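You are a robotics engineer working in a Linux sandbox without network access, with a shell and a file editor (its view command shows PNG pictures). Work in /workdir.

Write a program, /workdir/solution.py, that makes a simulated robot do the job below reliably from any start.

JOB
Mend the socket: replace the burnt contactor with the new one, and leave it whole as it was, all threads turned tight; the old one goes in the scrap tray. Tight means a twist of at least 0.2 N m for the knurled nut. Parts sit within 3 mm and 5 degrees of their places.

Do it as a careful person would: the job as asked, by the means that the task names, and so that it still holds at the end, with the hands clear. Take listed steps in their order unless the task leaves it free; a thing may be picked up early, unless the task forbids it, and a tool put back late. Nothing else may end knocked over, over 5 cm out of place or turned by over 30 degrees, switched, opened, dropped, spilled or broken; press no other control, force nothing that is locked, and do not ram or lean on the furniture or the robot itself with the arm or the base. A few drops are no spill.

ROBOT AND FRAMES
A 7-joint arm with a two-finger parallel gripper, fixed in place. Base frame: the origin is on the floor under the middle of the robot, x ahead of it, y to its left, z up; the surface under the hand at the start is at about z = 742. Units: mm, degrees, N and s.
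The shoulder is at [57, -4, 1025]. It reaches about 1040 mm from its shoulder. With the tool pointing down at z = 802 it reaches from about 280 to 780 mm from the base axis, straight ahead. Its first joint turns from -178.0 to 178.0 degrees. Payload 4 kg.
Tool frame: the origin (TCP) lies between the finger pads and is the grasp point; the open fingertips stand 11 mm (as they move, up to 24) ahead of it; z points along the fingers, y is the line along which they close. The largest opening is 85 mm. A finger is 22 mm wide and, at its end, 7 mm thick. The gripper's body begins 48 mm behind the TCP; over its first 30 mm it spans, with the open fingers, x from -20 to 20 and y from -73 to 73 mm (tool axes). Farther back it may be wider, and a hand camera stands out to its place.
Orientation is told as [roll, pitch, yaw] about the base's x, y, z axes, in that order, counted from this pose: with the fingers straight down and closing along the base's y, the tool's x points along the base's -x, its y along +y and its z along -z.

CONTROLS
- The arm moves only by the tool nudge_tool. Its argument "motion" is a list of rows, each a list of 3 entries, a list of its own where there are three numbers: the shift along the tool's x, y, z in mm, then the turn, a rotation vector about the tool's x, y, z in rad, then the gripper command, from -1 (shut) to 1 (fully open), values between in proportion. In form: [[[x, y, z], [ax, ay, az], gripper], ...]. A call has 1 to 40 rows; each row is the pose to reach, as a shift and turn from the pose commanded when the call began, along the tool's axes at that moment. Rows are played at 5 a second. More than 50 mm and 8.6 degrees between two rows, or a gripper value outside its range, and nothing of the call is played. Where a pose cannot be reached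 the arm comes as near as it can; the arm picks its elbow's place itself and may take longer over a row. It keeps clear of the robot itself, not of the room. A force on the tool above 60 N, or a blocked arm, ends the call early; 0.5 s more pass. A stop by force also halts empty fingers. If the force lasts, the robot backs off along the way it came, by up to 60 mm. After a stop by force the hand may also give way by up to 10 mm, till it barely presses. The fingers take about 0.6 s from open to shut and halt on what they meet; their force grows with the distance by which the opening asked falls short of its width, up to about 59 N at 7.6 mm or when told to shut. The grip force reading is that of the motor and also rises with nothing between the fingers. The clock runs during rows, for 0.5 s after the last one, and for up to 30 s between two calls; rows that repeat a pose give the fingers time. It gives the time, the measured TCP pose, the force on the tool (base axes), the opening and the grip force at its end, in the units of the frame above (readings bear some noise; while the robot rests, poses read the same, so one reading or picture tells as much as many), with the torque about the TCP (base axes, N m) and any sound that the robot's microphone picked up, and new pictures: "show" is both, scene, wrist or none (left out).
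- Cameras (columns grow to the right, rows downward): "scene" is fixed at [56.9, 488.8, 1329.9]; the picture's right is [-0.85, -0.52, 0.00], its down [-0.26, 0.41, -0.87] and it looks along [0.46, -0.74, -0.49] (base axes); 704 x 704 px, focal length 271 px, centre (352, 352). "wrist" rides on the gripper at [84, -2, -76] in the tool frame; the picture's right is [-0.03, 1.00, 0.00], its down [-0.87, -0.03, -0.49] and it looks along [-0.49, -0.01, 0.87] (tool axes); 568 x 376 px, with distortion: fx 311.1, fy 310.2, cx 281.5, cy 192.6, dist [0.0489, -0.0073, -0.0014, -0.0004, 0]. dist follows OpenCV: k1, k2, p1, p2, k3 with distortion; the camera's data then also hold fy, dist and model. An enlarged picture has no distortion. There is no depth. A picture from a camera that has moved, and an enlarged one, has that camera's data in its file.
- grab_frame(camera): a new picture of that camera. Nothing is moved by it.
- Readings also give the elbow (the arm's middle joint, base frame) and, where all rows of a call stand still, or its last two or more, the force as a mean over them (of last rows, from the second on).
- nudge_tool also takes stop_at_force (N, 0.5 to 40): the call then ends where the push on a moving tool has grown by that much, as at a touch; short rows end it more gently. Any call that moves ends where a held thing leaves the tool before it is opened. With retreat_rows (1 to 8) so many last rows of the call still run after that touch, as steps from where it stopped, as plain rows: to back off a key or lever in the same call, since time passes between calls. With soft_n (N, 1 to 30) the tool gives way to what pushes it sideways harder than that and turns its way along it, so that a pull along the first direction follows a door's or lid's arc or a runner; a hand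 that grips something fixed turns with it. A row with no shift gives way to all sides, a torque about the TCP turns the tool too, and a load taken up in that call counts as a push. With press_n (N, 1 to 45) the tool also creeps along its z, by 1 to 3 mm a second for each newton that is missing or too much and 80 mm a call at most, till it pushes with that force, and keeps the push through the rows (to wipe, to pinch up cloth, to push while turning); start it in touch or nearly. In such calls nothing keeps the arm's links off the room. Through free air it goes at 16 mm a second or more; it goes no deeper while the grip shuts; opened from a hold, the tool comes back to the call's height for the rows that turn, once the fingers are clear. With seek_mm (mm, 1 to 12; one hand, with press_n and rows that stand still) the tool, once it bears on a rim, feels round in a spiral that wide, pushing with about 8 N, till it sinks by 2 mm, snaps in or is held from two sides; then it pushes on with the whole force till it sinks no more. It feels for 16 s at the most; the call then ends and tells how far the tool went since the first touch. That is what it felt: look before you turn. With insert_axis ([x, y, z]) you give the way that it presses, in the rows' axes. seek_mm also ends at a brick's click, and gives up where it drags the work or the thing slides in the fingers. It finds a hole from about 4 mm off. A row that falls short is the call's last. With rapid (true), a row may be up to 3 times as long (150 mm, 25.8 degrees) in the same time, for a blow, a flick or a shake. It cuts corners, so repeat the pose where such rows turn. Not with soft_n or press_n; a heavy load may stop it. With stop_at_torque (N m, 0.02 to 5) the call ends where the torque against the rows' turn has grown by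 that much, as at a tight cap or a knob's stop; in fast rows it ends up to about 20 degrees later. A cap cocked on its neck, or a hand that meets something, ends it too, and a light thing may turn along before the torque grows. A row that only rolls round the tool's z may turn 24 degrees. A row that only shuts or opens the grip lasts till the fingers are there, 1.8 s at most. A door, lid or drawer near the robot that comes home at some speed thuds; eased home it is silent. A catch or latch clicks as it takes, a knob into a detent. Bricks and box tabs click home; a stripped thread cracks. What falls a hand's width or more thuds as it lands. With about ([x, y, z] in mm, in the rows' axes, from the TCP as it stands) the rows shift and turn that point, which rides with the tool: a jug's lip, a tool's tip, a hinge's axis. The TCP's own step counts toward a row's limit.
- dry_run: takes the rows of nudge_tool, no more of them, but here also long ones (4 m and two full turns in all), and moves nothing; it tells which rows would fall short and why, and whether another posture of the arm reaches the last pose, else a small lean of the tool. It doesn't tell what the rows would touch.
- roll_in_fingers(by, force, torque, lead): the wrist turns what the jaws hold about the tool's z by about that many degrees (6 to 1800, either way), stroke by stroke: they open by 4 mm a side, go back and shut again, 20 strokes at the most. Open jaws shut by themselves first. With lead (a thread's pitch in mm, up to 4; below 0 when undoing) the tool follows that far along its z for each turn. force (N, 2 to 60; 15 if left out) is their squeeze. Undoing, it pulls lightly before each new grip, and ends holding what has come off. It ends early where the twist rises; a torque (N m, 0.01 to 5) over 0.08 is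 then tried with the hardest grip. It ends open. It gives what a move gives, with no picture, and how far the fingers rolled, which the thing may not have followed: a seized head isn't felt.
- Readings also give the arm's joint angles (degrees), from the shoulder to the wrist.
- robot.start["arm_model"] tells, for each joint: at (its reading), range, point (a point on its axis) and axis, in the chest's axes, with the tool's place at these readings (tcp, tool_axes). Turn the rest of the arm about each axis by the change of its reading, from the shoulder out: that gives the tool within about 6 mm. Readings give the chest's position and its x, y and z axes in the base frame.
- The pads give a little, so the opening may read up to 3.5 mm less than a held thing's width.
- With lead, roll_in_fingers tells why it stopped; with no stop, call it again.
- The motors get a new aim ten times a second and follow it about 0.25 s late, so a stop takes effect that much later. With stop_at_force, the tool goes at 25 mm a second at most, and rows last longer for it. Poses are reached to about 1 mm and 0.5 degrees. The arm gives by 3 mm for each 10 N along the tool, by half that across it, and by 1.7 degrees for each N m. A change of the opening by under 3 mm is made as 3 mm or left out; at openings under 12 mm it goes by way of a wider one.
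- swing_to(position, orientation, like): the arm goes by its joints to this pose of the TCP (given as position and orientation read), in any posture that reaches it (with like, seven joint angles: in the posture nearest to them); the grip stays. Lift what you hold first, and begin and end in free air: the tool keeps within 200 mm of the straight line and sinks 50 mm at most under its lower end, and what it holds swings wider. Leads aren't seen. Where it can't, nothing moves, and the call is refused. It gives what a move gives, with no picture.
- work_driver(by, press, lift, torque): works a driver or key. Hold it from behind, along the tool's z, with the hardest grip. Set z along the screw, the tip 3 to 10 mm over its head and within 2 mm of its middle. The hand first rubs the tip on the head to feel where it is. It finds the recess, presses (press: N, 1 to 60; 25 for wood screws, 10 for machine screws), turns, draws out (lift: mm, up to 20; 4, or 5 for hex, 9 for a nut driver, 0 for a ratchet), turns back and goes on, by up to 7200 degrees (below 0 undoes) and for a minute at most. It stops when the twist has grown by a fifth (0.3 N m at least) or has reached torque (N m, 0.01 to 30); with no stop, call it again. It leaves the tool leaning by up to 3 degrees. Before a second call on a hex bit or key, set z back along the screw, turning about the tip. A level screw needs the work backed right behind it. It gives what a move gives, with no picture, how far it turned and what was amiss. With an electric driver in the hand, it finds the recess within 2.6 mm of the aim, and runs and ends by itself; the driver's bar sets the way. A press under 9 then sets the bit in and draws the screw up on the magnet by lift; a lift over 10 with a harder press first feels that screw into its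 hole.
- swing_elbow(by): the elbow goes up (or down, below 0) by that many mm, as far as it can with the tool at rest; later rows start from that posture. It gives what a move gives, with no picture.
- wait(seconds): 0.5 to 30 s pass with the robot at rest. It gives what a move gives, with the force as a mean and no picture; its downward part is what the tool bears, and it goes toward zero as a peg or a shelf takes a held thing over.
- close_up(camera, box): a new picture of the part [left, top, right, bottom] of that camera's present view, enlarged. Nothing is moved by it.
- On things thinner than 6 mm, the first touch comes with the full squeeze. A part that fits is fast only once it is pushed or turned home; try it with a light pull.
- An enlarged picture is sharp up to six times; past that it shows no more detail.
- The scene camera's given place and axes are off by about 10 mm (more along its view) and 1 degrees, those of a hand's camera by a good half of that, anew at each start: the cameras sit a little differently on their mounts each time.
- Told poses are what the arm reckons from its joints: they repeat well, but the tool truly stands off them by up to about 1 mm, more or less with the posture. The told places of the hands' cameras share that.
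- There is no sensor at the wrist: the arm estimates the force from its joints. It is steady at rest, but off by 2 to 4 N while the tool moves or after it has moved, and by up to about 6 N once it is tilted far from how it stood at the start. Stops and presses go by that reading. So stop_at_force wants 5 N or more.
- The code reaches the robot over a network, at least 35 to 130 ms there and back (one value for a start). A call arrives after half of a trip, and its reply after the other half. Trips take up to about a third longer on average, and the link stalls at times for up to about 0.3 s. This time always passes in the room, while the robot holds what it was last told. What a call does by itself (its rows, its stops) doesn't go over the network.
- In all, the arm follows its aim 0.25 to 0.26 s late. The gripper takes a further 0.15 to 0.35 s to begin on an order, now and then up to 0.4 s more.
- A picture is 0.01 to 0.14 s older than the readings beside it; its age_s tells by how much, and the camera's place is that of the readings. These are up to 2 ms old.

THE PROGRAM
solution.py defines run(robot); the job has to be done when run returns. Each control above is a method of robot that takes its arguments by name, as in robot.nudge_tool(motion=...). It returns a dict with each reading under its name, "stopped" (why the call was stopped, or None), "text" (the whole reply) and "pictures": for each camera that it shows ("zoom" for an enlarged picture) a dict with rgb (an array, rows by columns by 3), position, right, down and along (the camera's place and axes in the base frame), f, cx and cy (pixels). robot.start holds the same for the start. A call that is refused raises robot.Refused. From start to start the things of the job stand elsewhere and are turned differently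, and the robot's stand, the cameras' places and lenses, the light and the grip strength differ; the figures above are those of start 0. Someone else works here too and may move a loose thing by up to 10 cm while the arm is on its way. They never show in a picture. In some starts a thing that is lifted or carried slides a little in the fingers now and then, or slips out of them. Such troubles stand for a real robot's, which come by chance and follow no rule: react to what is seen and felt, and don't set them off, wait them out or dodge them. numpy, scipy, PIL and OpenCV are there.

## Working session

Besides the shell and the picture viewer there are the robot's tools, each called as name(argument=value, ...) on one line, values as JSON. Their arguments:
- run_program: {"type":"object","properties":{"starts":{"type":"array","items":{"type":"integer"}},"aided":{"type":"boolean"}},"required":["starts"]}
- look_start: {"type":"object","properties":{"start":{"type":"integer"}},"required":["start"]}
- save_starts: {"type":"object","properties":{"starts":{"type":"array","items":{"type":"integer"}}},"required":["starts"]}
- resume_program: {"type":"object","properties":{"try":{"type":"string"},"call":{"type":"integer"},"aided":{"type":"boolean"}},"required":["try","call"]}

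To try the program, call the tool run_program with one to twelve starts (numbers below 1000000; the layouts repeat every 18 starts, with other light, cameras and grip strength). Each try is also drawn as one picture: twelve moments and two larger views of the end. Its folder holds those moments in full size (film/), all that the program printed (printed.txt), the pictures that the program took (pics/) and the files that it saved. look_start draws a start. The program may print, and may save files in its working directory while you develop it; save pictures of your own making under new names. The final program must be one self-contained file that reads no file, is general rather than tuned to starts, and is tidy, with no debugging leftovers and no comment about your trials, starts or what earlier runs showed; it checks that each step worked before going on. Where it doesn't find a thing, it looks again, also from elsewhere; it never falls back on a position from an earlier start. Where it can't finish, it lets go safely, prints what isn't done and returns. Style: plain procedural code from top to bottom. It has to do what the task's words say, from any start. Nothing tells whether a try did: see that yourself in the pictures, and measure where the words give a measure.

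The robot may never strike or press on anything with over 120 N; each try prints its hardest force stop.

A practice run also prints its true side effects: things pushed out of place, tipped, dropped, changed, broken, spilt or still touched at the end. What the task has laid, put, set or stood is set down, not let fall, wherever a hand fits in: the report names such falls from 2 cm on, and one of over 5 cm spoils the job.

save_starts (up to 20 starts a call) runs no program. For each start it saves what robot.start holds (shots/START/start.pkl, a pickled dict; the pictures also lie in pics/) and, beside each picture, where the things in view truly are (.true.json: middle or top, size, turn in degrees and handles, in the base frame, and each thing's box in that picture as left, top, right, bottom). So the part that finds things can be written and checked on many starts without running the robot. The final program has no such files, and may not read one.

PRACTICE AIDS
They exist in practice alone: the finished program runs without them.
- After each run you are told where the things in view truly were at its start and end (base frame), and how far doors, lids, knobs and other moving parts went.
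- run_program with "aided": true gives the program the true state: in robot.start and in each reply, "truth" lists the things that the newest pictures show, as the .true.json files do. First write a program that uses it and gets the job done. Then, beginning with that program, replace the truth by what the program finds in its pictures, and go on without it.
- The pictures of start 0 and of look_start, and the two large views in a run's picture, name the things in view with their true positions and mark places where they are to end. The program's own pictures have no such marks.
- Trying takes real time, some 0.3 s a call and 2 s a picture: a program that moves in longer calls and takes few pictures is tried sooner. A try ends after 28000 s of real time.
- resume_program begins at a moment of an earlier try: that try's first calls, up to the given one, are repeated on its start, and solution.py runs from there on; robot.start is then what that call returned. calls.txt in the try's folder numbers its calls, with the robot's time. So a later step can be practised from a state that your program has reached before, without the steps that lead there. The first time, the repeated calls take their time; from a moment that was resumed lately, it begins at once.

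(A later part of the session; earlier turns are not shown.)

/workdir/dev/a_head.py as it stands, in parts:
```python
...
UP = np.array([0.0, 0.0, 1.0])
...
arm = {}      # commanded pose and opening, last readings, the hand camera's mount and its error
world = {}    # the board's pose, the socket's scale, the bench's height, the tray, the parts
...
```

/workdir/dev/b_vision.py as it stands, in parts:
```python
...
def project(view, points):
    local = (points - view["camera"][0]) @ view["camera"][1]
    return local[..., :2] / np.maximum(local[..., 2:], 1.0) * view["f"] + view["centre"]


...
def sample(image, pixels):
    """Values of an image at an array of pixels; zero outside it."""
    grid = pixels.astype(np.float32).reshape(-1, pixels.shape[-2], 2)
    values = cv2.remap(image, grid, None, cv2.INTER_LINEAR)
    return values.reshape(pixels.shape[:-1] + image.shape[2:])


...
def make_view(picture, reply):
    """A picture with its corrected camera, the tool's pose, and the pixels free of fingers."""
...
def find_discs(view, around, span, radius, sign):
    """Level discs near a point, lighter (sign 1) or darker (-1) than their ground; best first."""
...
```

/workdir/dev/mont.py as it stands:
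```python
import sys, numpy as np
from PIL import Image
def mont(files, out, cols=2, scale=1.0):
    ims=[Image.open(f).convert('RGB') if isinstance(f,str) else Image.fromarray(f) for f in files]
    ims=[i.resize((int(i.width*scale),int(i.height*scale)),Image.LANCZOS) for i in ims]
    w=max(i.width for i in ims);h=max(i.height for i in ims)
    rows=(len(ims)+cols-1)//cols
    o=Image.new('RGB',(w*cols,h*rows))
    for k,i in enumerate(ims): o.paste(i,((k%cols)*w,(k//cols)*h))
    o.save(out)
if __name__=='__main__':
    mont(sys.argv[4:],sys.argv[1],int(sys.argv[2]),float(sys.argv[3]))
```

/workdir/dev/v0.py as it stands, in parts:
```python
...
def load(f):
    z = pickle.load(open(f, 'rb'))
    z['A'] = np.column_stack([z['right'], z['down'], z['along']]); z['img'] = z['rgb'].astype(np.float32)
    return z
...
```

View /tmp/m.png

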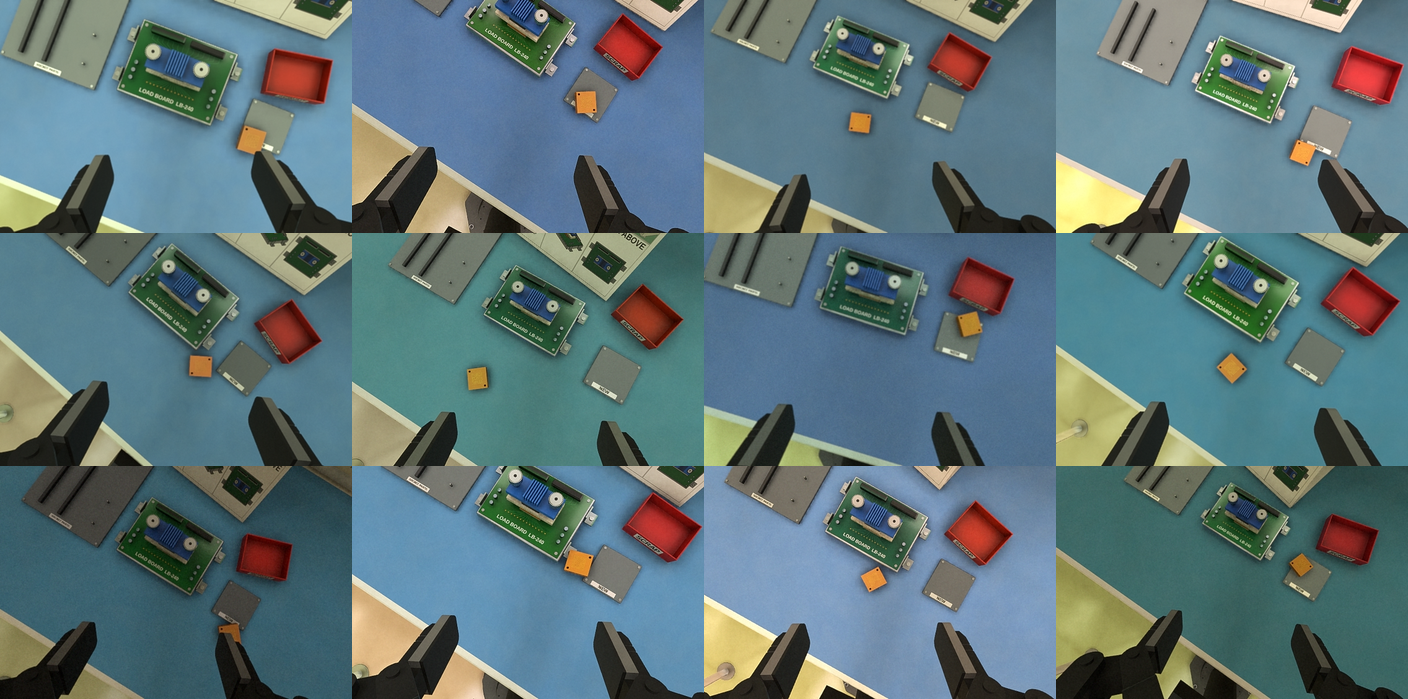

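```bash
cd /workdir && ls runs/002_start0 runs/002_start0/pics runs/003_start0 | head -80; ls runs/006_start0/*.png runs/007_start0/*.png | xargs -n1 basename | tr '\n' ' '
```

```text
runs/002_start0:
calls.txt
film
film.png
pics
printed.txt
solution.py

runs/002_start0/pics:
000_scene.json
000_scene.png
000_wrist.json
000_wrist.png
001_zoom.json
001_zoom.png
003_wrist.json
003_wrist.png
004_zoom.json
004_zoom.png
005_zoom.json
005_zoom.png
006_zoom.json
006_zoom.png
007_zoom.json
007_zoom.png
009_wrist.json
009_wrist.png
010_zoom.json
010_zoom.png
013_wrist.json
013_wrist.png
014_zoom.json
014_zoom.png
016_wrist.json
016_wrist.png
017_zoom.json
017_zoom.png
020_wrist.json
020_wrist.png
021_zoom.json
021_zoom.png
023_wrist.json
023_wrist.png
024_zoom.json
024_zoom.png
027_wrist.json
027_wrist.png
028_zoom.json
028_zoom.png
030_wrist.json
030_wrist.png
031_zoom.json
031_zoom.png

runs/003_start0:
calls.txt
film
film.png
pics
printed.txt
solution.py
film.png k001_cal.png k002_cal.png k003_cal.png k004_cal.png k005_overnut.png k006_nutgrip.png k007_nutheld.png k008_nutparked.png k009_overnut.png k010_nutgrip.png k011_nutheld.png k012_nutparked.png k013_bridge_over.png k014_bridge_scene.png k015_bridge_open.png k016_bridge_grip.png k017_bridge_held.png k018_bridge_scene.png k019_bridge_parked.png k020_pusher_over.png k021_pusher_scene.png k022_pusher_open.png k023_pusher_grip.png k024_pusher_held.png k025_pusher_scene.png k026_pusher_parked.png k027_frame_over.png k028_frame_scene.png k029_frame_open.png k030_frame_grip.png k031_frame_held.png k032_frame_scene.png k033_frame_parked.png k034_burnt_over.png k035_burnt_scene.png k036_burnt_open.png k037_burnt_grip.png k038_burnt_held.png k039_tray.png k040_tray.png k041_seat.png k042_seat.png k043_seat_scene.png k044_seat.png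 k045_seat.png film.png k001_new_held.png k002_new_grip.png k003_new_over.png k004_frame_held.png k005_frame_over.png k006_pusher_held.png k007_pusher_over.png k008_bridge_held.png k009_bridge_over.png k010_nutheld.png k011_nutturn.png k012_nutturn.png k013_nutturn.png k014_nutturn.png k015_nutturn.png k016_nutturn.png k017_nutturn.png k018_nutturn.png k019_nutturn.png k020_nutturn.png k021_nutturn.png k022_nutheld.png k023_nutturn.png k024_nutturn.png k025_nutturn.png k026_nutturn.png k027_nutturn.png k028_nutturn.png k029_nutturn.png k030_nutturn.png k031_nutturn.png k032_nutturn.png k033_nutturn.png k034_nutturn.png k035_nutturn.png 
```

```bash
cd /workdir && python3 dev/mont.py /tmp/m.png 3 0.8 runs/002_start0/pics/00{1,4,5,6,7}_zoom.png runs/006_start0/k042_seat.png;  python3 dev/mont.py /tmp/m2.png 4 0.62 runs/006_start0/k0{05,06,07,13,16,17,20,23,24,27,30,31,34,37,38,40}_*.png
```

```text
(no output)
```

View /tmp/m.png

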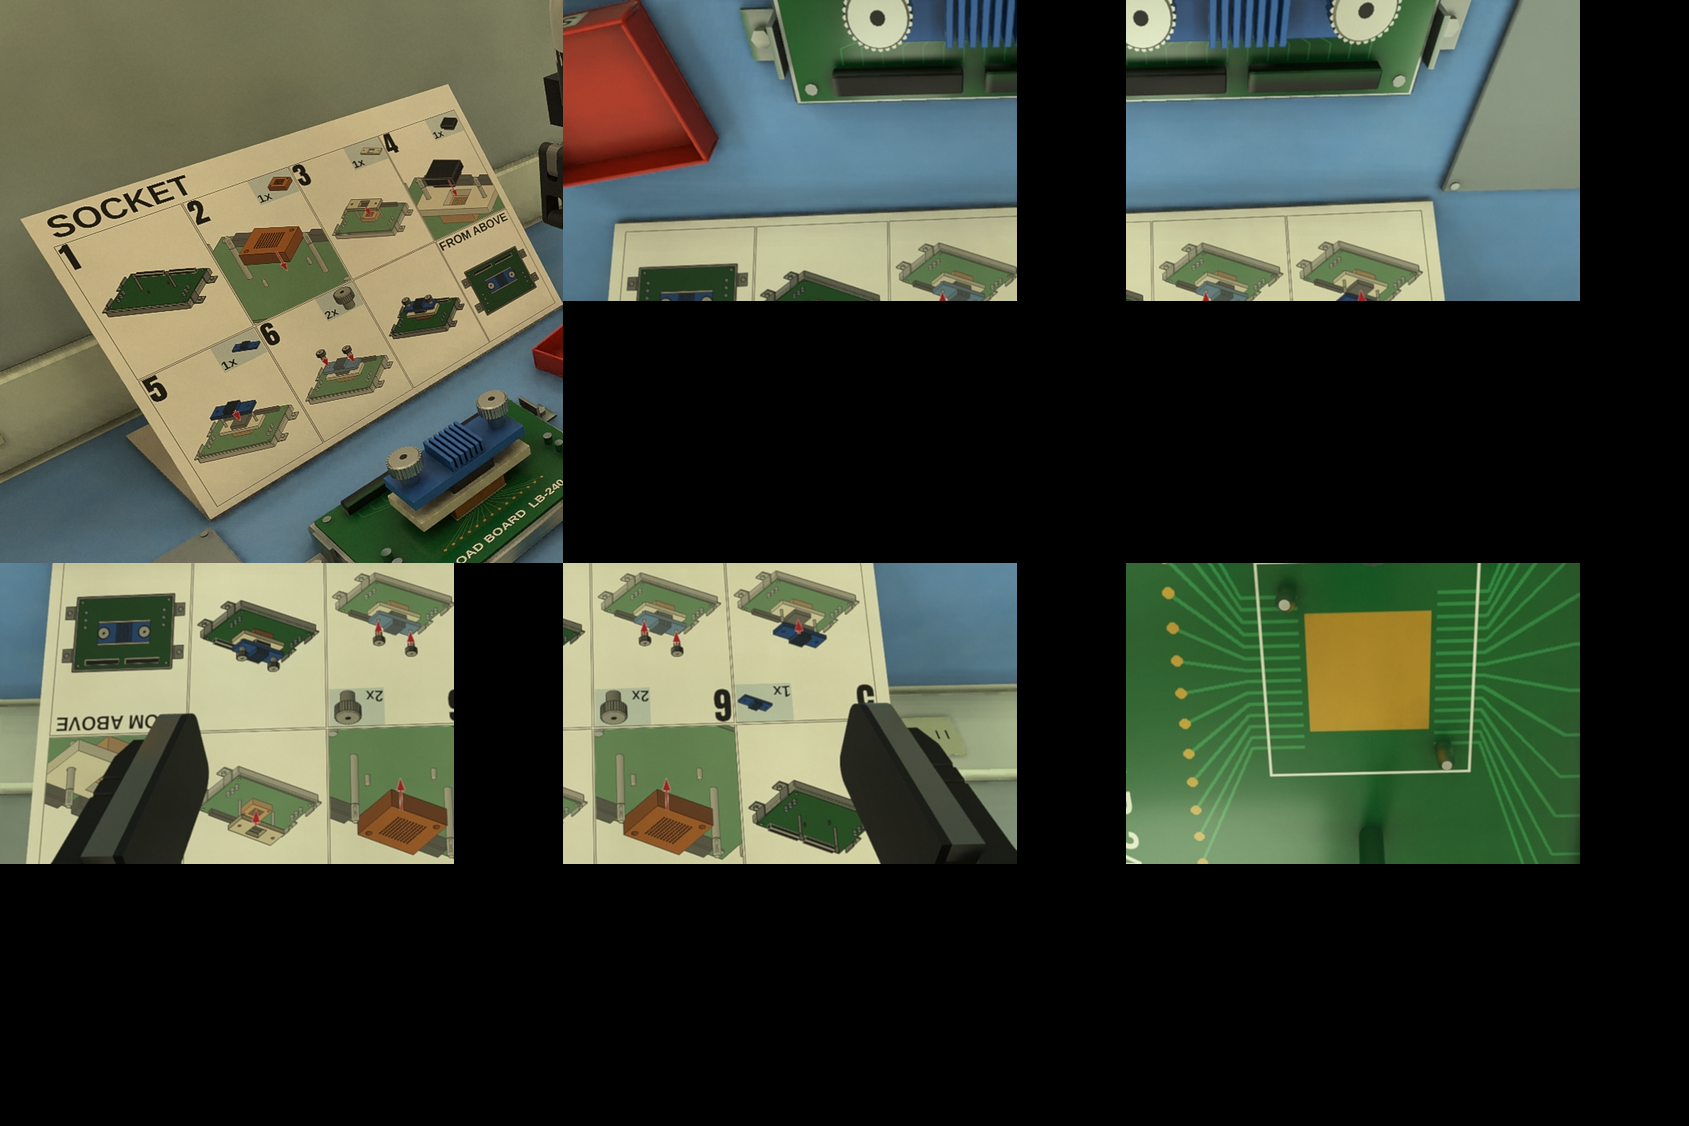

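View /tmp/m2.png

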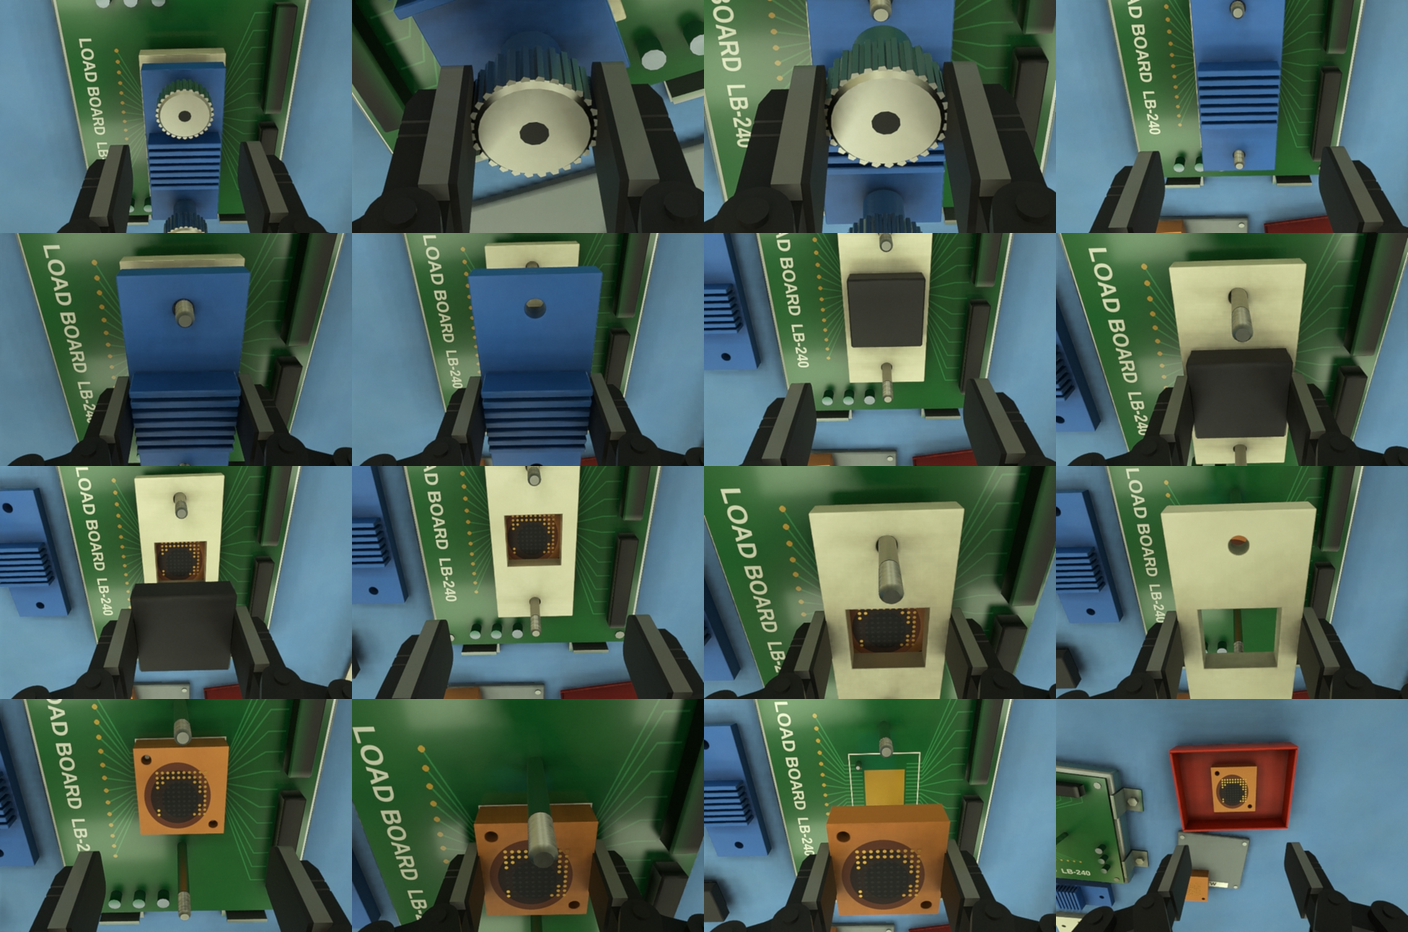

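```bash
cd /workdir && grep -n "twist" runs/007_start0/log.txt | cut -c1-230 | sed 's/ J \[[^]]*\]//' | head -60
```

```text
5: 370.8 twist 87 [503.4, -26.3, 852.2] [-0.2, 0.2, -95.1] F [0.3, -0.4, 0.4] M [0.18, -0.14, 0.03] op 49.1 59.1 
173: 606.1 twist 100 [607.5, 215.8, 862.7] [0.0, 0.1, 3.2] F [-0.4, 0.2, 3.6] M [-0.03, -0.12, -0.9] op 28.0 35.5 
176: 612.5 twist -300 [607.3, 215.7, 862.0] [0.0, -0.1, 65.2] F [-1.0, -0.5, 4.4] M [0.01, -0.06, 0.07] op 28.0 35.5 
181: 620.8 twist 300 [607.2, 215.6, 861.1] [0.1, 0.0, 5.0] F [0.9, 0.4, 1.0] M [-0.17, -0.11, 0.05] op 36.0 0.0 
183: 627.2 twist -300 [607.3, 215.5, 860.0] [0.0, -0.1, 64.9] F [0.8, -1.0, 1.0] M [-0.01, -0.19, 0.05] op 28.4 34.7 
186: 633.4 twist 300 [607.6, 216.1, 859.9] [0.2, -0.2, 4.9] F [0.0, 1.0, 2.2] M [0.0, -0.24, 0.1] op 36.0 0.1 
188: 639.5 twist -300 [607.3, 215.4, 859.1] [-0.1, 0.1, 64.5] F [2.2, -2.9, 1.8] M [-0.17, 0.03, 0.09] op 28.0 34.2 
191: 645.8 twist 300 [607.8, 215.9, 859.7] [0.1, -0.2, 4.9] F [-0.2, 0.0, -0.1] M [0.02, -0.34, -0.18] op 36.0 0.0 
193: 653.4 twist -300 [607.1, 215.4, 858.2] [0.0, 0.0, 64.8] F [1.8, -1.7, -0.1] M [-0.07, -0.03, 0.07] op 28.0 34.7 
196: 659.5 twist 300 [607.8, 215.7, 857.8] [0.2, -0.2, 5.4] F [0.8, 1.0, 1.5] M [-0.11, 0.14, 0.07] op 36.0 0.0 
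198: 665.6 twist -300 [607.7, 215.8, 858.0] [0.0, 0.1, 64.8] F [0.2, -0.4, 3.2] M [-0.08, -0.01, 0.01] op 28.4 34.6 
201: 672.1 twist 300 [607.3, 215.5, 857.4] [0.0, 0.0, 5.4] F [1.4, 0.1, 1.7] M [0.01, 0.15, -0.03] op 36.0 0.0 
203: 678.3 twist -300 [607.3, 215.6, 856.2] [0.0, 0.1, 65.0] F [0.3, -0.3, 0.9] M [-0.25, -0.19, 0.13] op 28.0 34.9 
206: 684.4 twist 300 [607.2, 215.8, 856.7] [0.1, -0.3, 5.3] F [-0.6, -0.1, 0.4] M [0.02, -0.32, 0.01] op 36.0 0.0 
208: 690.5 twist -300 [607.3, 215.6, 855.5] [0.1, 0.0, 65.0] F [0.7, -0.5, 0.3] M [-0.01, -0.2, 0.14] op 28.4 34.8 
211: 697.0 twist 300 [608.0, 215.4, 855.9] [0.1, -0.2, 5.3] F [1.3, 0.9, 1.4] M [-0.17, 0.15, 0.1] op 36.0 0.1 
213: 703.2 twist -300 [607.5, 215.6, 854.9] [0.0, -0.1, 64.9] F [-1.8, 1.3, 1.7] M [-0.34, -0.44, 0.16] op 28.4 34.7 
216: 709.8 twist 300 [607.4, 215.9, 853.9] [0.2, -0.1, 5.0] F [0.0, 0.5, 0.9] M [0.12, -0.26, 0.11] op 36.0 0.0 
218: 716.0 twist -300 [607.6, 215.9, 854.2] [0.1, 0.0, 64.8] F [0.9, -0.9, 3.7] M [0.27, -0.2, -0.04] op 27.6 34.8 
221: 722.4 twist 300 [607.4, 216.1, 853.6] [0.0, -0.2, 5.0] F [0.3, 0.7, 1.0] M [-0.04, -0.22, 0.07] op 36.0 0.1 
223: 729.2 twist -300 [607.6, 215.8, 853.0] [-0.1, 0.0, 65.4] F [-0.6, -0.2, 0.8] M [0.09, -0.26, 0.24] op 28.4 34.8 
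226: 735.3 twist 300 [607.7, 215.4, 852.7] [0.1, -0.2, 5.1] F [0.4, 0.5, 1.1] M [-0.05, -0.02, 0.09] op 36.0 0.1 
228: 738.2 twist -300 [607.4, 215.9, 853.1] [0.1, -0.1, -32.8] F [0.2, -1.0, -0.5] M [-0.02, -0.32, 0.04] op 28.4 35.1 stopped in row 2: the torque grew by the amount asked; the commanded pose is now the measured one
230: 740.0 twist -3 [607.4, 215.9, 853.1] [0.1, -0.1, -35.1] F [0.6, 0.7, 0.0] M [-0.02, -0.27, 0.33] op 28.4 35.0 
231: 740.8 twist -3 [607.4, 216.0, 853.1] [0.1, -0.1, -37.0] F [0.7, -0.3, 0.2] M [0.03, -0.12, 1.05] op 28.4 34.6 
232: 741.6 twist -3 [607.2, 216.2, 853.1] [0.1, -0.1, -39.9] F [0.3, -0.4, 1.5] M [0.09, -0.17, 0.97] op 28.4 34.8 
233: 742.3 twist -3 [606.7, 216.5, 852.9] [0.1, -0.1, -43.0] F [0.0, 0.4, 0.9] M [0.05, -0.18, 0.64] op 28.0 34.5 
237: 745.8 twist -50 [607.5, 216.5, 899.2] [0.1, -0.1, -94.7] F [-0.5, -0.2, -0.2] M [0.09, -0.18, -0.11] op 36.0 0.1 
246: 761.3 twist 100 [600.0, 124.7, 865.2] [0.0, 0.0, 5.4] F [0.2, -0.1, 0.0] M [-0.07, -0.24, 0.11] op 28.4 34.8 
249: 767.8 twist -300 [599.7, 125.4, 862.9] [-0.3, -0.2, 65.3] F [-0.1, 0.2, 1.5] M [-0.1, 0.02, 0.04] op 28.4 34.8 
254: 776.0 twist 300 [599.5, 124.5, 863.5] [0.0, -0.3, 5.6] F [0.5, -0.1, 0.6] M [0.18, -0.16, 0.11] op 36.0 0.0 
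256: 782.5 twist -300 [597.8, 125.6, 864.6] [0.3, 0.1, 65.3] F [-4.0, 1.7, 5.0] M [0.09, -0.08, 0.05] op 28.8 35.0 
259: 789.5 twist 300 [599.7, 124.5, 862.7] [0.2, -0.2, 5.3] F [1.2, 0.6, 0.9] M [-0.06, 0.08, -0.01] op 36.4 0.1 
261: 796.0 twist -300 [598.1, 125.6, 863.8] [0.2, 0.0, 65.4] F [-2.9, 2.4, 3.6] M [0.07, -0.01, 0.04] op 28.4 34.6 
264: 802.2 twist 300 [599.5, 124.6, 861.9] [0.1, 0.1, 5.7] F [0.6, 0.4, 0.6] M [0.0, -0.05, 0.11] op 36.4 0.1 
266: 808.7 twist -300 [597.9, 125.6, 863.0] [0.1, 0.1, 65.1] F [-2.9, 2.0, 5.0] M [-0.07, -0.03, 0.02] op 28.8 34.5 
269: 815.6 twist 300 [599.5, 124.1, 860.6] [0.1, -0.3, 5.6] F [0.2, 0.3, 0.5] M [-0.1, -0.32, -0.03] op 36.4 0.1 
271: 822.2 twist -300 [598.3, 125.5, 861.5] [0.2, -0.1, 64.9] F [-1.7, 1.6, 5.8] M [-0.02, 0.08, 0.15] op 29.3 34.8 
274: 828.7 twist 300 [599.5, 124.3, 860.3] [0.3, -0.3, 5.7] F [0.4, 1.3, -0.1] M [-0.21, -0.24, 0.21] op 36.4 0.1 
276: 835.2 twist -300 [598.2, 125.2, 861.5] [0.2, 0.1, 65.4] F [-2.0, 1.3, 4.2] M [0.17, 0.23, 0.16] op 28.8 34.5 
279: 841.4 twist 300 [599.8, 124.1, 858.6] [0.1, -0.2, 5.5] F [0.6, 0.6, 1.8] M [0.02, -0.09, 0.17] op 36.4 0.0 
281: 848.2 twist -300 [598.3, 125.7, 860.2] [0.2, -0.1, 65.4] F [-3.0, 1.7, 6.0] M [0.04, 0.09, 0.12] op 29.3 34.2 
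284: 855.1 twist 300 [600.1, 124.7, 858.6] [-0.1, -0.3, 5.6] F [0.4, 1.1, 1.2] M [-0.23, -0.13, -0.07] op 36.4 0.0 
286: 862.2 twist -300 [598.3, 126.0, 859.2] [0.1, -0.2, 65.5] F [-3.4, 4.1, 3.4] M [-0.01, -0.22, -0.01] op 28.8 34.5 
289: 868.4 twist 300 [599.9, 124.2, 857.5] [0.2, -0.2, 5.7] F [0.3, 0.3, 1.0] M [0.13, -0.23, 0.16] op 36.4 0.1 
291: 874.8 twist -300 [598.2, 124.9, 858.3] [0.2, -0.2, 65.2] F [-2.2, 0.2, 3.6] M [0.21, -0.04, 0.04] op 28.8 34.1 
294: 881.5 twist 300 [600.0, 124.3, 856.5] [0.0, 0.1, 5.4] F [0.8, -0.2, 1.0] M [-0.02, 0.07, -0.03] op 36.4 0.0 
296: 888.0 twist -300 [598.3, 125.0, 857.6] [0.1, -0.2, 65.5] F [-3.6, 1.4, 3.8] M [0.2, -0.01, -0.04] op 28.8 34.1 
299: 894.6 twist 300 [599.5, 124.1, 854.7] [0.1, -0.2, 5.4] F [0.4, 0.5, 1.5] M [0.18, -0.11, 0.14] op 36.4 0.1 
301: 901.2 twist -300 [598.2, 125.4, 857.3] [0.4, 0.0, 65.0] F [-3.7, 2.2, 4.3] M [0.24, 0.02, 0.08] op 28.4 34.4 
304: 907.7 twist 300 [600.4, 124.2, 854.9] [0.1, -0.2, 5.3] F [0.7, 1.0, 0.7] M [0.01, -0.26, 0.21] op 36.4 0.1 
306: 914.3 twist -300 [598.3, 125.4, 855.1] [0.0, -0.1, 64.7] F [-2.9, -0.7, 4.5] M [0.27, 0.11, 0.12] op 28.8 34.0 
309: 921.1 twist 300 [600.1, 124.4, 854.0] [0.0, -0.2, 5.3] F [1.4, 0.6, 0.2] M [-0.06, 0.09, 0.22] op 36.4 0.1 
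313: 930.9 twist -10 [600.3, 123.8, 899.6] [0.1, 0.0, -94.9] F [0.3, -1.0, -0.2] M [0.18, 0.04, -0.02] op 36.0 0.1 
```

```bash
cd /workdir && python3 -c "
import pickle
a=pickle.load(open('runs/008_start0/k002_survey.pkl','rb'));b=pickle.load(open('runs/008_start0/k003_surveyzoom.pkl','rb'))
for z in (a,b): print({k:v for k,v in z.items() if k not in('rgb','truth')})
s=pickle.load(open('runs/008_start0/start.pkl','rb')); print(s.keys()); print({k:v for k,v in s['pictures']['wrist'].items() if k!='rgb'})
"; cat dev/t3.py; head -5 runs/008_start0/calls.txt | cut -c1-200; nproc
```

```text
{'position': array([ 504.1,  142.7, 1188.5]), 'right': array([ 0.2706, -0.9626, -0.0132]), 'down': array([-0.9627, -0.2704, -0.0115]), 'along': array([ 0.0076,  0.0157, -0.9998]), 'f': 315.8, 'cx': 281.3, 'cy': 192.2, 'age_s': 0.027, 'tcp': [470.2, 129.0, 1080.3], 'ori': [0.1, 29.8, -162.6], 'opening': 85.3}
{'position': array([ 504.2,  142.5, 1188.5]), 'right': array([ 0.2703, -0.9627, -0.0133]), 'down': array([-0.9627, -0.2702, -0.0114]), 'along': array([ 0.0074,  0.0159, -0.9998]), 'f': 847.9, 'cx': 277.1, 'cy': 437.8, 'age_s': 0.04, 'tcp': [470.2, 129.0, 1080.3], 'ori': [0.1, 29.8, -162.6], 'opening': 85.3}
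dict_keys(['stopped', 'text', 'clock', 'position', 'orientation', 'wrist_force', 'moment', 'opening', 'finger_force', 'joint angles', 'elbow', 'chest position', 'chest axes', 'truth', 'pictures', 'arm_model'])
{'position': array([ 368.9,   67. , 1113.1]), 'right': array([3.430e-02, 9.994e-01, 8.000e-04]), 'down': array([ 0.8726, -0.0304,  0.4874]), 'along': array([ 0.4871, -0.0161, -0.8732]), 'f': 311.1, 'cx': 281.5, 'cy': 192.6, 'fy': 310.2, 'dist': array([ 0.0489, -0.0073, -0.0014, -0.0004,  0.    ]), 'model': 'radial', 'age_s': 0.038}
import pickle, glob, time, v0
exec(open('a_head.py').read() + open('b_vision.py').read())
from mont import mont
np.set_printoptions(suppress=True, linewidth=200, precision=2)
pics = [v0.load(f) for f in sorted(glob.glob('../runs/008_start0/*cal.pkl'))]
e, X, C, yaw, s, rr = v0.calib(pics, 844.2, 6)
arm['camera error'] = e; world['scale'] = s
def V(f):
    z = pickle.load(open(f, 'rb')); v = make_view(z, dict(position=z['tcp'], orientation=z['ori'], opening=z['opening'])); v['truth'] = z['truth']; return v
def draw(v, shape, pose):
    im = (v['image'] * (0.6 + 0.4 * v['clear'][..., None]) + (1 - v['clear'][..., None]) * [50, 0, 0]).astype(np.uint8).copy()
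    if pose is not None:
        P, n, f, real = match_edges(v, shape, pose, 0.5); px = project(v, placed(pose, P))
        for p, q, r in zip(px, f, real):
            cv2.circle(im, tuple(int(round(x)) for x in p), 1, (0, 255, 0) if r and np.linalg.norm(p - q) < 1 else (255, 255, 0) if r else (255, 0, 0), -1)
    return im
NAMES = dict(bridge='finned bridge', pusher='pusher block', frame='guide frame', burnt='burnt contactor', new='contactor', nut='knurled nut')
out = []
for f in sorted(glob.glob('../runs/00[67]_start0/k0*.pkl'))[:54]:
    key = [k for k in NAMES if k in f]
    if not key or 'scene' in f or 'open' in f: continue
    key = key[0]; v = V(f); shape = 'contactor' if key in ('burnt', 'new') else key
    t = min([t for t in v['truth'] if t['name'] == NAMES[key]], key=lambda t: np.linalg.norm(t['centre'][:2] - v['tool'][0][:2]))
    P = np.array(t['centre'][:2] + [t['foot_top_z'][0]]); t0 = time.time()
    pose, q = best_pose(v, dict(shape=shape, burnt=key == 'burnt'), P + [0.4, 0.4, 0.5] + lattice(steps(8, 1), steps(8, 1), [-3, 0, 3]), [turn('z', t['yaw'] + a) for a in (-5, -2, 1, 4)], 1, [5, 5, 5, 5, 5, 5])
    if pose is None: print(f, 'none'); continue
    print(f[8:], 'q %.2f' % q, pose[0], pose[0] - P, Rotation.from_matrix(turn('z', -t['yaw']) @ pose[1]).as_rotvec(degrees=True), 'tool', chain(inverse(v['tool']), pose)[0], '%.1fs' % (time.time() - t0))
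    if 'held' in f or 'parked' in f: out.append(draw(v, shape, pose))
mont(out[:1] + out[3:11], '../pics/m.png', 3, 0.9)
1 8.0 s swing_to
2 8.1 s close_up
3 9.8 s swing_to
4 9.9 s close_up
5 9.9 s close_up
2
```

```bash
cd /workdir && grep -h "stopped" runs/00[3-7]*/log.txt | sed 's/.* J \[[^]]*\]//' | sed 's/row [0-9]*/row N/' | sort | uniq -c | cut -c1-260
cat > dev/t4.py <<'EOF'
import pickle, glob, time, itertools
exec(open('a_head.py').read() + open('b_vision.py').read())
from mont import mont
np.set_printoptions(suppress=True, linewidth=200, precision=1)
arm['camera error'] = np.zeros(6); world['scale'] = 1
def V(f):
    z = pickle.load(open(f, 'rb')); v = make_view(z, dict(position=z['tcp'], orientation=z['ori'], opening=z['opening'])); v['truth'] = z['truth']; return v
for f in sorted(glob.glob('../runs/008_start*/k00[12]*.pkl')):
    v = V(f)
    nuts = [t['centre'] for t in v['truth'] if t['name'] == 'knurled nut']
    t0 = time.time()
    d = find_discs(v, np.r_[v['camera'][0][:2], 837], 400, 12.5, 1)
    out = []
    for a, b in itertools.combinations(d, 2):
        if 70 < np.linalg.norm(a - b) < 104:
            m = (a + b) / 2; u = (b - a) / np.linalg.norm(b - a); w = np.cross(UP, u)
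            c = sample(v['image'], project(v, np.array([m - 15 * UP + u * k for k in range(-10, 11, 2)]))).mean(0)
            g = np.median(sample(v['image'], project(v, np.array([m - 73 * UP + u * k + w * j for k in (-70, -30, 0, 30, 70) for j in (-45, 45)]))), 0)
            out.append((m, round(np.linalg.norm(a - b), 1), c, g))
    print(f[11:-10], len(d), np.mean(nuts, 0) if nuts else None, *out, '%.2f' % (time.time() - t0))
EOF
cd dev && python3 t4.py | sed 's/array//g; s/, dtype=float32//g; s/np.float64//g'
```

```text
      1  150.7 move [450. 330. 775.] [449.9, 329.8, 784.9] [0.0, -0.1, -95.0] F [-0.1, 0.6, 2.0] M [-0.12, -0.1, 0.15] op 28.0 34.3 stopped in row N: the force on the tool changed by as much as was asked; the commanded pose now lies on the row's line, as far a
      1  257.6 move [400. 280. 775.] [399.9, 280.1, 781.6] [0.0, -0.1, -94.8] F [-0.3, -0.2, 2.1] M [-0.1, -0.26, 0.1] op 28.4 34.9 stopped in row N: the force on the tool changed by as much as was asked; the commanded pose now lies on the row's line, as far a
      1  277.1 move [470.  170.  757.5] [470.5, 170.0, 764.6] [0.0, -0.1, -94.8] F [-0.2, -0.9, -1.0] M [0.13, -0.34, 0.07] op 47.2 34.0 stopped in row N: the force on the tool changed by as much as was asked; the commanded pose now lies on the row's line, as 
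      1  298.0 move [400.   60.  765.8] [401.0, 60.6, 773.7] [0.1, 0.0, -94.8] F [-0.2, 0.8, 2.5] M [0.02, -0.19, -0.06] op 44.8 28.1 stopped in row N: the force on the tool changed by as much as was asked; the commanded pose now lies on the row's line, as far
      1  320.8 move [380.  170.  756.3] [380.2, 170.3, 762.6] [0.1, 0.0, -94.9] F [0.8, -0.1, 1.8] M [0.16, -0.22, 0.14] op 53.2 29.0 stopped in row N: the force on the tool changed by as much as was asked; the commanded pose now lies on the row's line, as far
      1  350.4 move [663. -83. 760.] [663.5, -83.0, 769.6] [0.0, 0.1, -175.8] F [-0.1, 0.2, 2.0] M [-0.13, -0.17, 0.09] op 49.1 58.7 stopped in row N: the force on the tool changed by as much as was asked; the commanded pose now lies on the row's line, as far 
      1  376.7 move [606.  170.  785.2] [606.6, 170.5, 799.7] [0.1, 0.0, -94.9] F [0.6, 0.9, 1.8] M [-0.29, -0.05, 0.01] op 49.1 59.0 stopped in row N: the force on the tool changed by as much as was asked; the commanded pose now lies on the row's line, as far
      1  380.6 move [605.  170.1 785.2] [605.8, 170.1, 799.5] [0.2, 0.2, -94.9] F [0.7, -0.3, 3.4] M [0.01, -0.16, -0.02] op 49.1 59.0 stopped in row N: the force on the tool changed by as much as was asked; the commanded pose now lies on the row's line, as fa
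      1  386.3 move [604.5 170.2 785.2] [603.6, 170.1, 790.0] [-0.1, -0.1, -95.1] F [-0.1, -0.7, 2.2] M [-0.01, -0.04, 0.07] op 49.1 58.3 stopped in row N: the force on the tool changed by as much as was asked; the commanded pose now lies on the row's line, as
      1  392.3 move [604.  170.2 785.2] [603.6, 169.8, 790.1] [-0.1, -0.1, -95.1] F [0.9, 1.1, 3.7] M [0.03, -0.08, 0.2] op 49.1 58.4 stopped in row N: the force on the tool changed by as much as was asked; the commanded pose now lies on the row's line, as far
      1  398.4 move [602.  170.4 785.2] [602.7, 170.0, 789.7] [-0.1, -0.1, -95.1] F [1.6, -0.8, 3.6] M [0.01, -0.07, 0.08] op 49.1 58.2 stopped in row N: the force on the tool changed by as much as was asked; the commanded pose now lies on the row's line, as f
      1  404.9 move [601.5 170.4 785.2] [602.8, 170.0, 789.9] [-0.1, -0.1, -95.2] F [2.7, -0.3, 1.2] M [-0.01, -0.03, 0.04] op 48.9 58.5 stopped in row N: the force on the tool changed by as much as was asked; the commanded pose now lies on the row's line, as 
      1  409.4 move [601.  170.5 785.2] [601.6, 170.5, 799.5] [-0.1, -0.1, -95.1] F [0.7, 0.5, 1.9] M [-0.23, -0.07, 0.09] op 48.9 58.6 stopped in row N: the force on the tool changed by as much as was asked; the commanded pose now lies on the row's line, as f
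      1  413.5 move [603.1 171.3 785.2] [604.0, 171.7, 799.5] [0.0, 0.1, -95.1] F [-1.1, -0.6, 1.2] M [0.08, -0.27, 0.08] op 48.9 58.7 stopped in row N: the force on the tool changed by as much as was asked; the commanded pose now lies on the row's line, as fa
      1  419.2 move [602.9 169.3 785.2] [603.4, 169.2, 790.1] [0.0, 0.0, -95.1] F [0.3, 0.3, 2.3] M [-0.08, 0.04, 0.15] op 48.9 59.0 stopped in row N: the force on the tool changed by as much as was asked; the commanded pose now lies on the row's line, as far 
      1  425.6 move [603.  170.3 785.2] [603.2, 170.1, 790.2] [0.0, 0.0, -95.1] F [1.5, -0.2, 2.4] M [0.02, 0.09, 0.01] op 48.9 58.6 stopped in row N: the force on the tool changed by as much as was asked; the commanded pose now lies on the row's line, as far 
      1  441.8 move [606.  170.  834.3] [606.9, 170.2, 846.6] [-0.1, 0.0, -95.1] F [0.6, -0.6, 2.0] M [0.21, -0.17, 0.07] op 53.2 58.3 stopped in row N: the force on the tool changed by as much as was asked; the commanded pose now lies on the row's line, as fa
      1  446.2 move [605.  170.1 834.3] [604.6, 170.0, 846.4] [-0.1, -0.1, -95.1] F [1.1, 1.4, 2.0] M [0.06, -0.03, 0.23] op 53.2 58.7 stopped in row N: the force on the tool changed by as much as was asked; the commanded pose now lies on the row's line, as fa
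      1  450.6 move [604.5 170.2 834.3] [604.7, 170.3, 846.5] [-0.1, -0.1, -95.1] F [-0.3, 0.5, 1.2] M [0.06, -0.24, 0.13] op 53.2 58.1 stopped in row N: the force on the tool changed by as much as was asked; the commanded pose now lies on the row's line, as f
      1  491.7 move [606.  170.  810.8] [606.9, 170.1, 822.0] [0.1, 0.3, -95.1] F [-0.1, 0.6, 2.1] M [-0.14, -0.13, 0.17] op 45.2 57.7 stopped in row N: the force on the tool changed by as much as was asked; the commanded pose now lies on the row's line, as fa
      1  495.6 move [605.  170.1 810.8] [605.4, 170.8, 821.9] [-0.1, 0.0, -95.1] F [0.2, 0.3, 1.3] M [0.06, -0.14, 0.02] op 45.2 58.3 stopped in row N: the force on the tool changed by as much as was asked; the commanded pose now lies on the row's line, as far
      1  499.7 move [604.5 170.2 810.8] [604.6, 169.8, 821.6] [0.1, 0.2, -95.1] F [0.5, 1.4, 0.5] M [-0.2, -0.14, 0.1] op 45.2 58.4 stopped in row N: the force on the tool changed by as much as was asked; the commanded pose now lies on the row's line, as far a
      1  503.7 move [601.5 170.4 810.8] [601.8, 170.7, 821.9] [0.1, 0.2, -95.0] F [1.2, 1.0, 1.1] M [-0.14, 0.03, 0.07] op 45.2 57.9 stopped in row N: the force on the tool changed by as much as was asked; the commanded pose now lies on the row's line, as far 
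      1  507.5 move [601.  170.5 810.8] [601.3, 170.6, 821.9] [0.1, 0.2, -95.1] F [0.9, 0.2, 1.9] M [0.09, -0.01, -0.06] op 44.8 58.2 stopped in row N: the force on the tool changed by as much as was asked; the commanded pose now lies on the row's line, as far
      1  513.1 move [603.  170.3 810.8] [603.2, 170.1, 814.7] [0.1, 0.2, -95.0] F [1.4, 0.0, 2.7] M [-0.01, 0.11, 0.05] op 44.8 58.2 stopped in row N: the force on the tool changed by as much as was asked; the commanded pose now lies on the row's line, as far 
      1  529.0 move [606.  170.  835.5] [606.4, 170.3, 847.8] [-0.1, 0.0, -95.0] F [0.9, 0.2, -1.9] M [-0.09, -0.08, 0.04] op 46.8 58.2 stopped in row N: the force on the tool changed by as much as was asked; the commanded pose now lies on the row's line, as f
      1  533.4 move [605.  170.1 835.5] [605.0, 170.3, 847.8] [-0.1, -0.1, -95.0] F [-0.8, 0.0, -0.3] M [0.01, -0.24, 0.09] op 46.8 58.9 stopped in row N: the force on the tool changed by as much as was asked; the commanded pose now lies on the row's line, as 
      1  537.7 move [604.5 170.2 835.5] [604.2, 170.2, 847.3] [-0.2, -0.1, -95.0] F [0.1, 0.3, 0.0] M [0.14, 0.21, 0.14] op 46.8 58.2 stopped in row N: the force on the tool changed by as much as was asked; the commanded pose now lies on the row's line, as far
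      1  574.8 move [610.2 215.7 857. ] [610.2, 215.9, 866.1] [0.0, 0.0, -95.0] F [0.8, 0.0, 2.0] M [0.04, -0.11, 0.16] op 28.0 34.0 stopped in row N: the force on the tool changed by as much as was asked; the commanded pose now lies on the row's line, as far 
      1  579.2 move [609.2 215.8 857. ] [609.2, 216.5, 866.0] [0.0, 0.0, -95.0] F [0.0, -0.4, 2.9] M [0.1, -0.17, 0.07] op 28.0 34.6 stopped in row N: the force on the tool changed by as much as was asked; the commanded pose now lies on the row's line, as far 
      1  583.9 move [608.7 215.9 857. ] [608.7, 215.9, 865.6] [0.0, 0.0, -95.0] F [-0.3, 0.4, 1.4] M [0.0, -0.17, 0.04] op 28.0 34.8 stopped in row N: the force on the tool changed by as much as was asked; the commanded pose now lies on the row's line, as far 
      1  588.8 move [608.2 215.9 857. ] [608.1, 215.7, 865.2] [-0.1, 0.0, -95.0] F [1.1, -0.3, 0.5] M [-0.07, 0.09, -0.05] op 28.0 34.8 stopped in row N: the force on the tool changed by as much as was asked; the commanded pose now lies on the row's line, as f
      1  594.0 move [606.2 216.1 857. ] [607.3, 216.1, 861.7] [0.1, 0.1, -95.0] F [2.3, 0.5, 2.9] M [0.15, -0.26, 0.04] op 28.0 34.6 stopped in row N: the force on the tool changed by as much as was asked; the commanded pose now lies on the row's line, as far 
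      1  598.7 move [605.7 216.1 857. ] [605.5, 216.0, 866.0] [0.0, 0.0, -95.0] F [0.2, 0.7, 2.3] M [-0.01, -0.17, 0.28] op 28.0 34.5 stopped in row N: the force on the tool changed by as much as was asked; the commanded pose now lies on the row's line, as far
      1  604.1 move [607.2 216.  857. ] [607.4, 216.1, 861.9] [0.0, 0.0, -95.0] F [0.7, -0.5, 2.3] M [0.16, -0.16, 0.07] op 28.0 34.5 stopped in row N: the force on the tool changed by as much as was asked; the commanded pose now lies on the row's line, as far
      1  738.2 twist -300 [607.4, 215.9, 853.1] [0.1, -0.1, -32.8] F [0.2, -1.0, -0.5] M [-0.02, -0.32, 0.04] op 28.4 35.1 stopped in row N: the torque grew by the amount asked; the commanded pose is now the measured one
      1  759.6 move [599.  124.6 857. ] [599.5, 124.1, 864.2] [-0.1, 0.0, -94.8] F [-0.3, 0.9, 1.7] M [-0.16, -0.16, 0.24] op 28.4 34.6 stopped in row N: the force on the tool changed by as much as was asked; the commanded pose now lies on the row's line, as f
_start0/k001_ 2 [603.  170.5 829.5] (([610. , 172.3, 837. ]), (92.3), ([ 43.2,  75.4, 112.5]), ([34.4, 76.9, 35.1])) 0.02
_start0/k002_ 2 [603.  170.5 829.5] (([610. , 172.4, 837. ]), (92.9), ([ 50.1,  85. , 125.4]), ([40.9, 87.6, 39.8])) 0.01
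_start1/k001_ 0 [685.  293.5 829. ] 0.01
_start1/k002_ 1 [685.  293.5 829. ] 0.01
_start11/k001_ 2 [ 393.5 -527.   823.5] (([ 396.6, -520.4,  837. ]), (91.6), ([ 45.9,  74.6, 112.5]), ([37. , 95.8, 31.3])) 0.01
_start11/k002_ 2 [ 393.5 -527.   823.5] (([ 388.1, -525.2,  837. ]), (91.8), ([ 44.8,  78.9, 121.8]), ([45.5, 95.2, 45.1])) 0.01
_start13/k001_ 2 [ 348. -537.  827.] (([ 356.6, -527.7,  837. ]), (91.2), ([24.5, 39.7, 66.1]), ([33.9, 51.5, 47.1])) 0.01
_start13/k002_ 2 [ 348. -537.  827.] (([ 353. , -531.1,  837. ]), (89.9), ([25.7, 42.2, 70.5]), ([21.8, 48.8, 19.6])) 0.01
_start14/k001_ 0 [636.  328.5 818. ] 0.01
_start14/k002_ 1 [636.  328.5 818. ] 0.01
_start16/k001_ 2 [617.  270.5 819. ] (([605.3, 271.6, 837. ]), (82.2), ([ 61.5,  85.3, 127.9]), ([48.7, 84.1, 57.2])) 0.02
_start16/k002_ 2 [617.  270.5 819. ] (([604.9, 270.5, 837. ]), (82.0), ([ 51.3,  78.6, 124.5]), ([42.5, 78.7, 53.9])) 0.02
_start17/k001_ 1 [661.5 310.5 825. ] 0.01
_start17/k002_ 1 [661.5 310.5 825. ] 0.01
_start3/k001_ 0 [670.5 255.5 821. ] 0.01
_start3/k002_ 2 [670.5 255.5 821. ] (([659.5, 258.1, 837. ]), (79.4), ([ 46.2,  70.9, 107.2]), ([49. , 95.1, 78.2])) 0.01
_start4/k001_ 1 [ 275.5 -545.5  824.5] 0.01
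_start4/k002_ 2 [ 275.5 -545.5  824.5] (([ 273.8, -552.3,  837. ]), (82.9), ([ 61. ,  94.1, 145.5]), ([ 60.9, 115.6,  49.1])) 0.01
_start7/k001_ 2 [580.5 333.5 818.5] (([585.7, 327.5, 837. ]), (91.6), ([33.5, 59.3, 90.2]), ([38.1, 63.9, 53.6])) 0.01
_start7/k002_ 2 [580.5 333.5 818.5] (([581.2, 330.1, 837. ]), (91.9), ([ 38.2,  68.4, 102.5]), ([43.4, 74.1, 50.6])) 0.01
_start8/k001_ 0 [599. 316. 817.] 0.01
_start8/k002_ 2 [599. 316. 817.] (([588.7, 311.9, 837. ]), (77.2), ([ 40.6,  66.7, 104.6]), ([30.4, 71.9, 43.9])) 0.01
_start9/k001_ 0 [669.5 176.  826. ] 0.01
_start9/k002_ 2 [669.5 176.  826. ] (([662.3, 181. , 837. ]), (85.4), ([ 42.5,  73.9, 118.9]), ([33. , 73.6, 62.3])) 0.01
```

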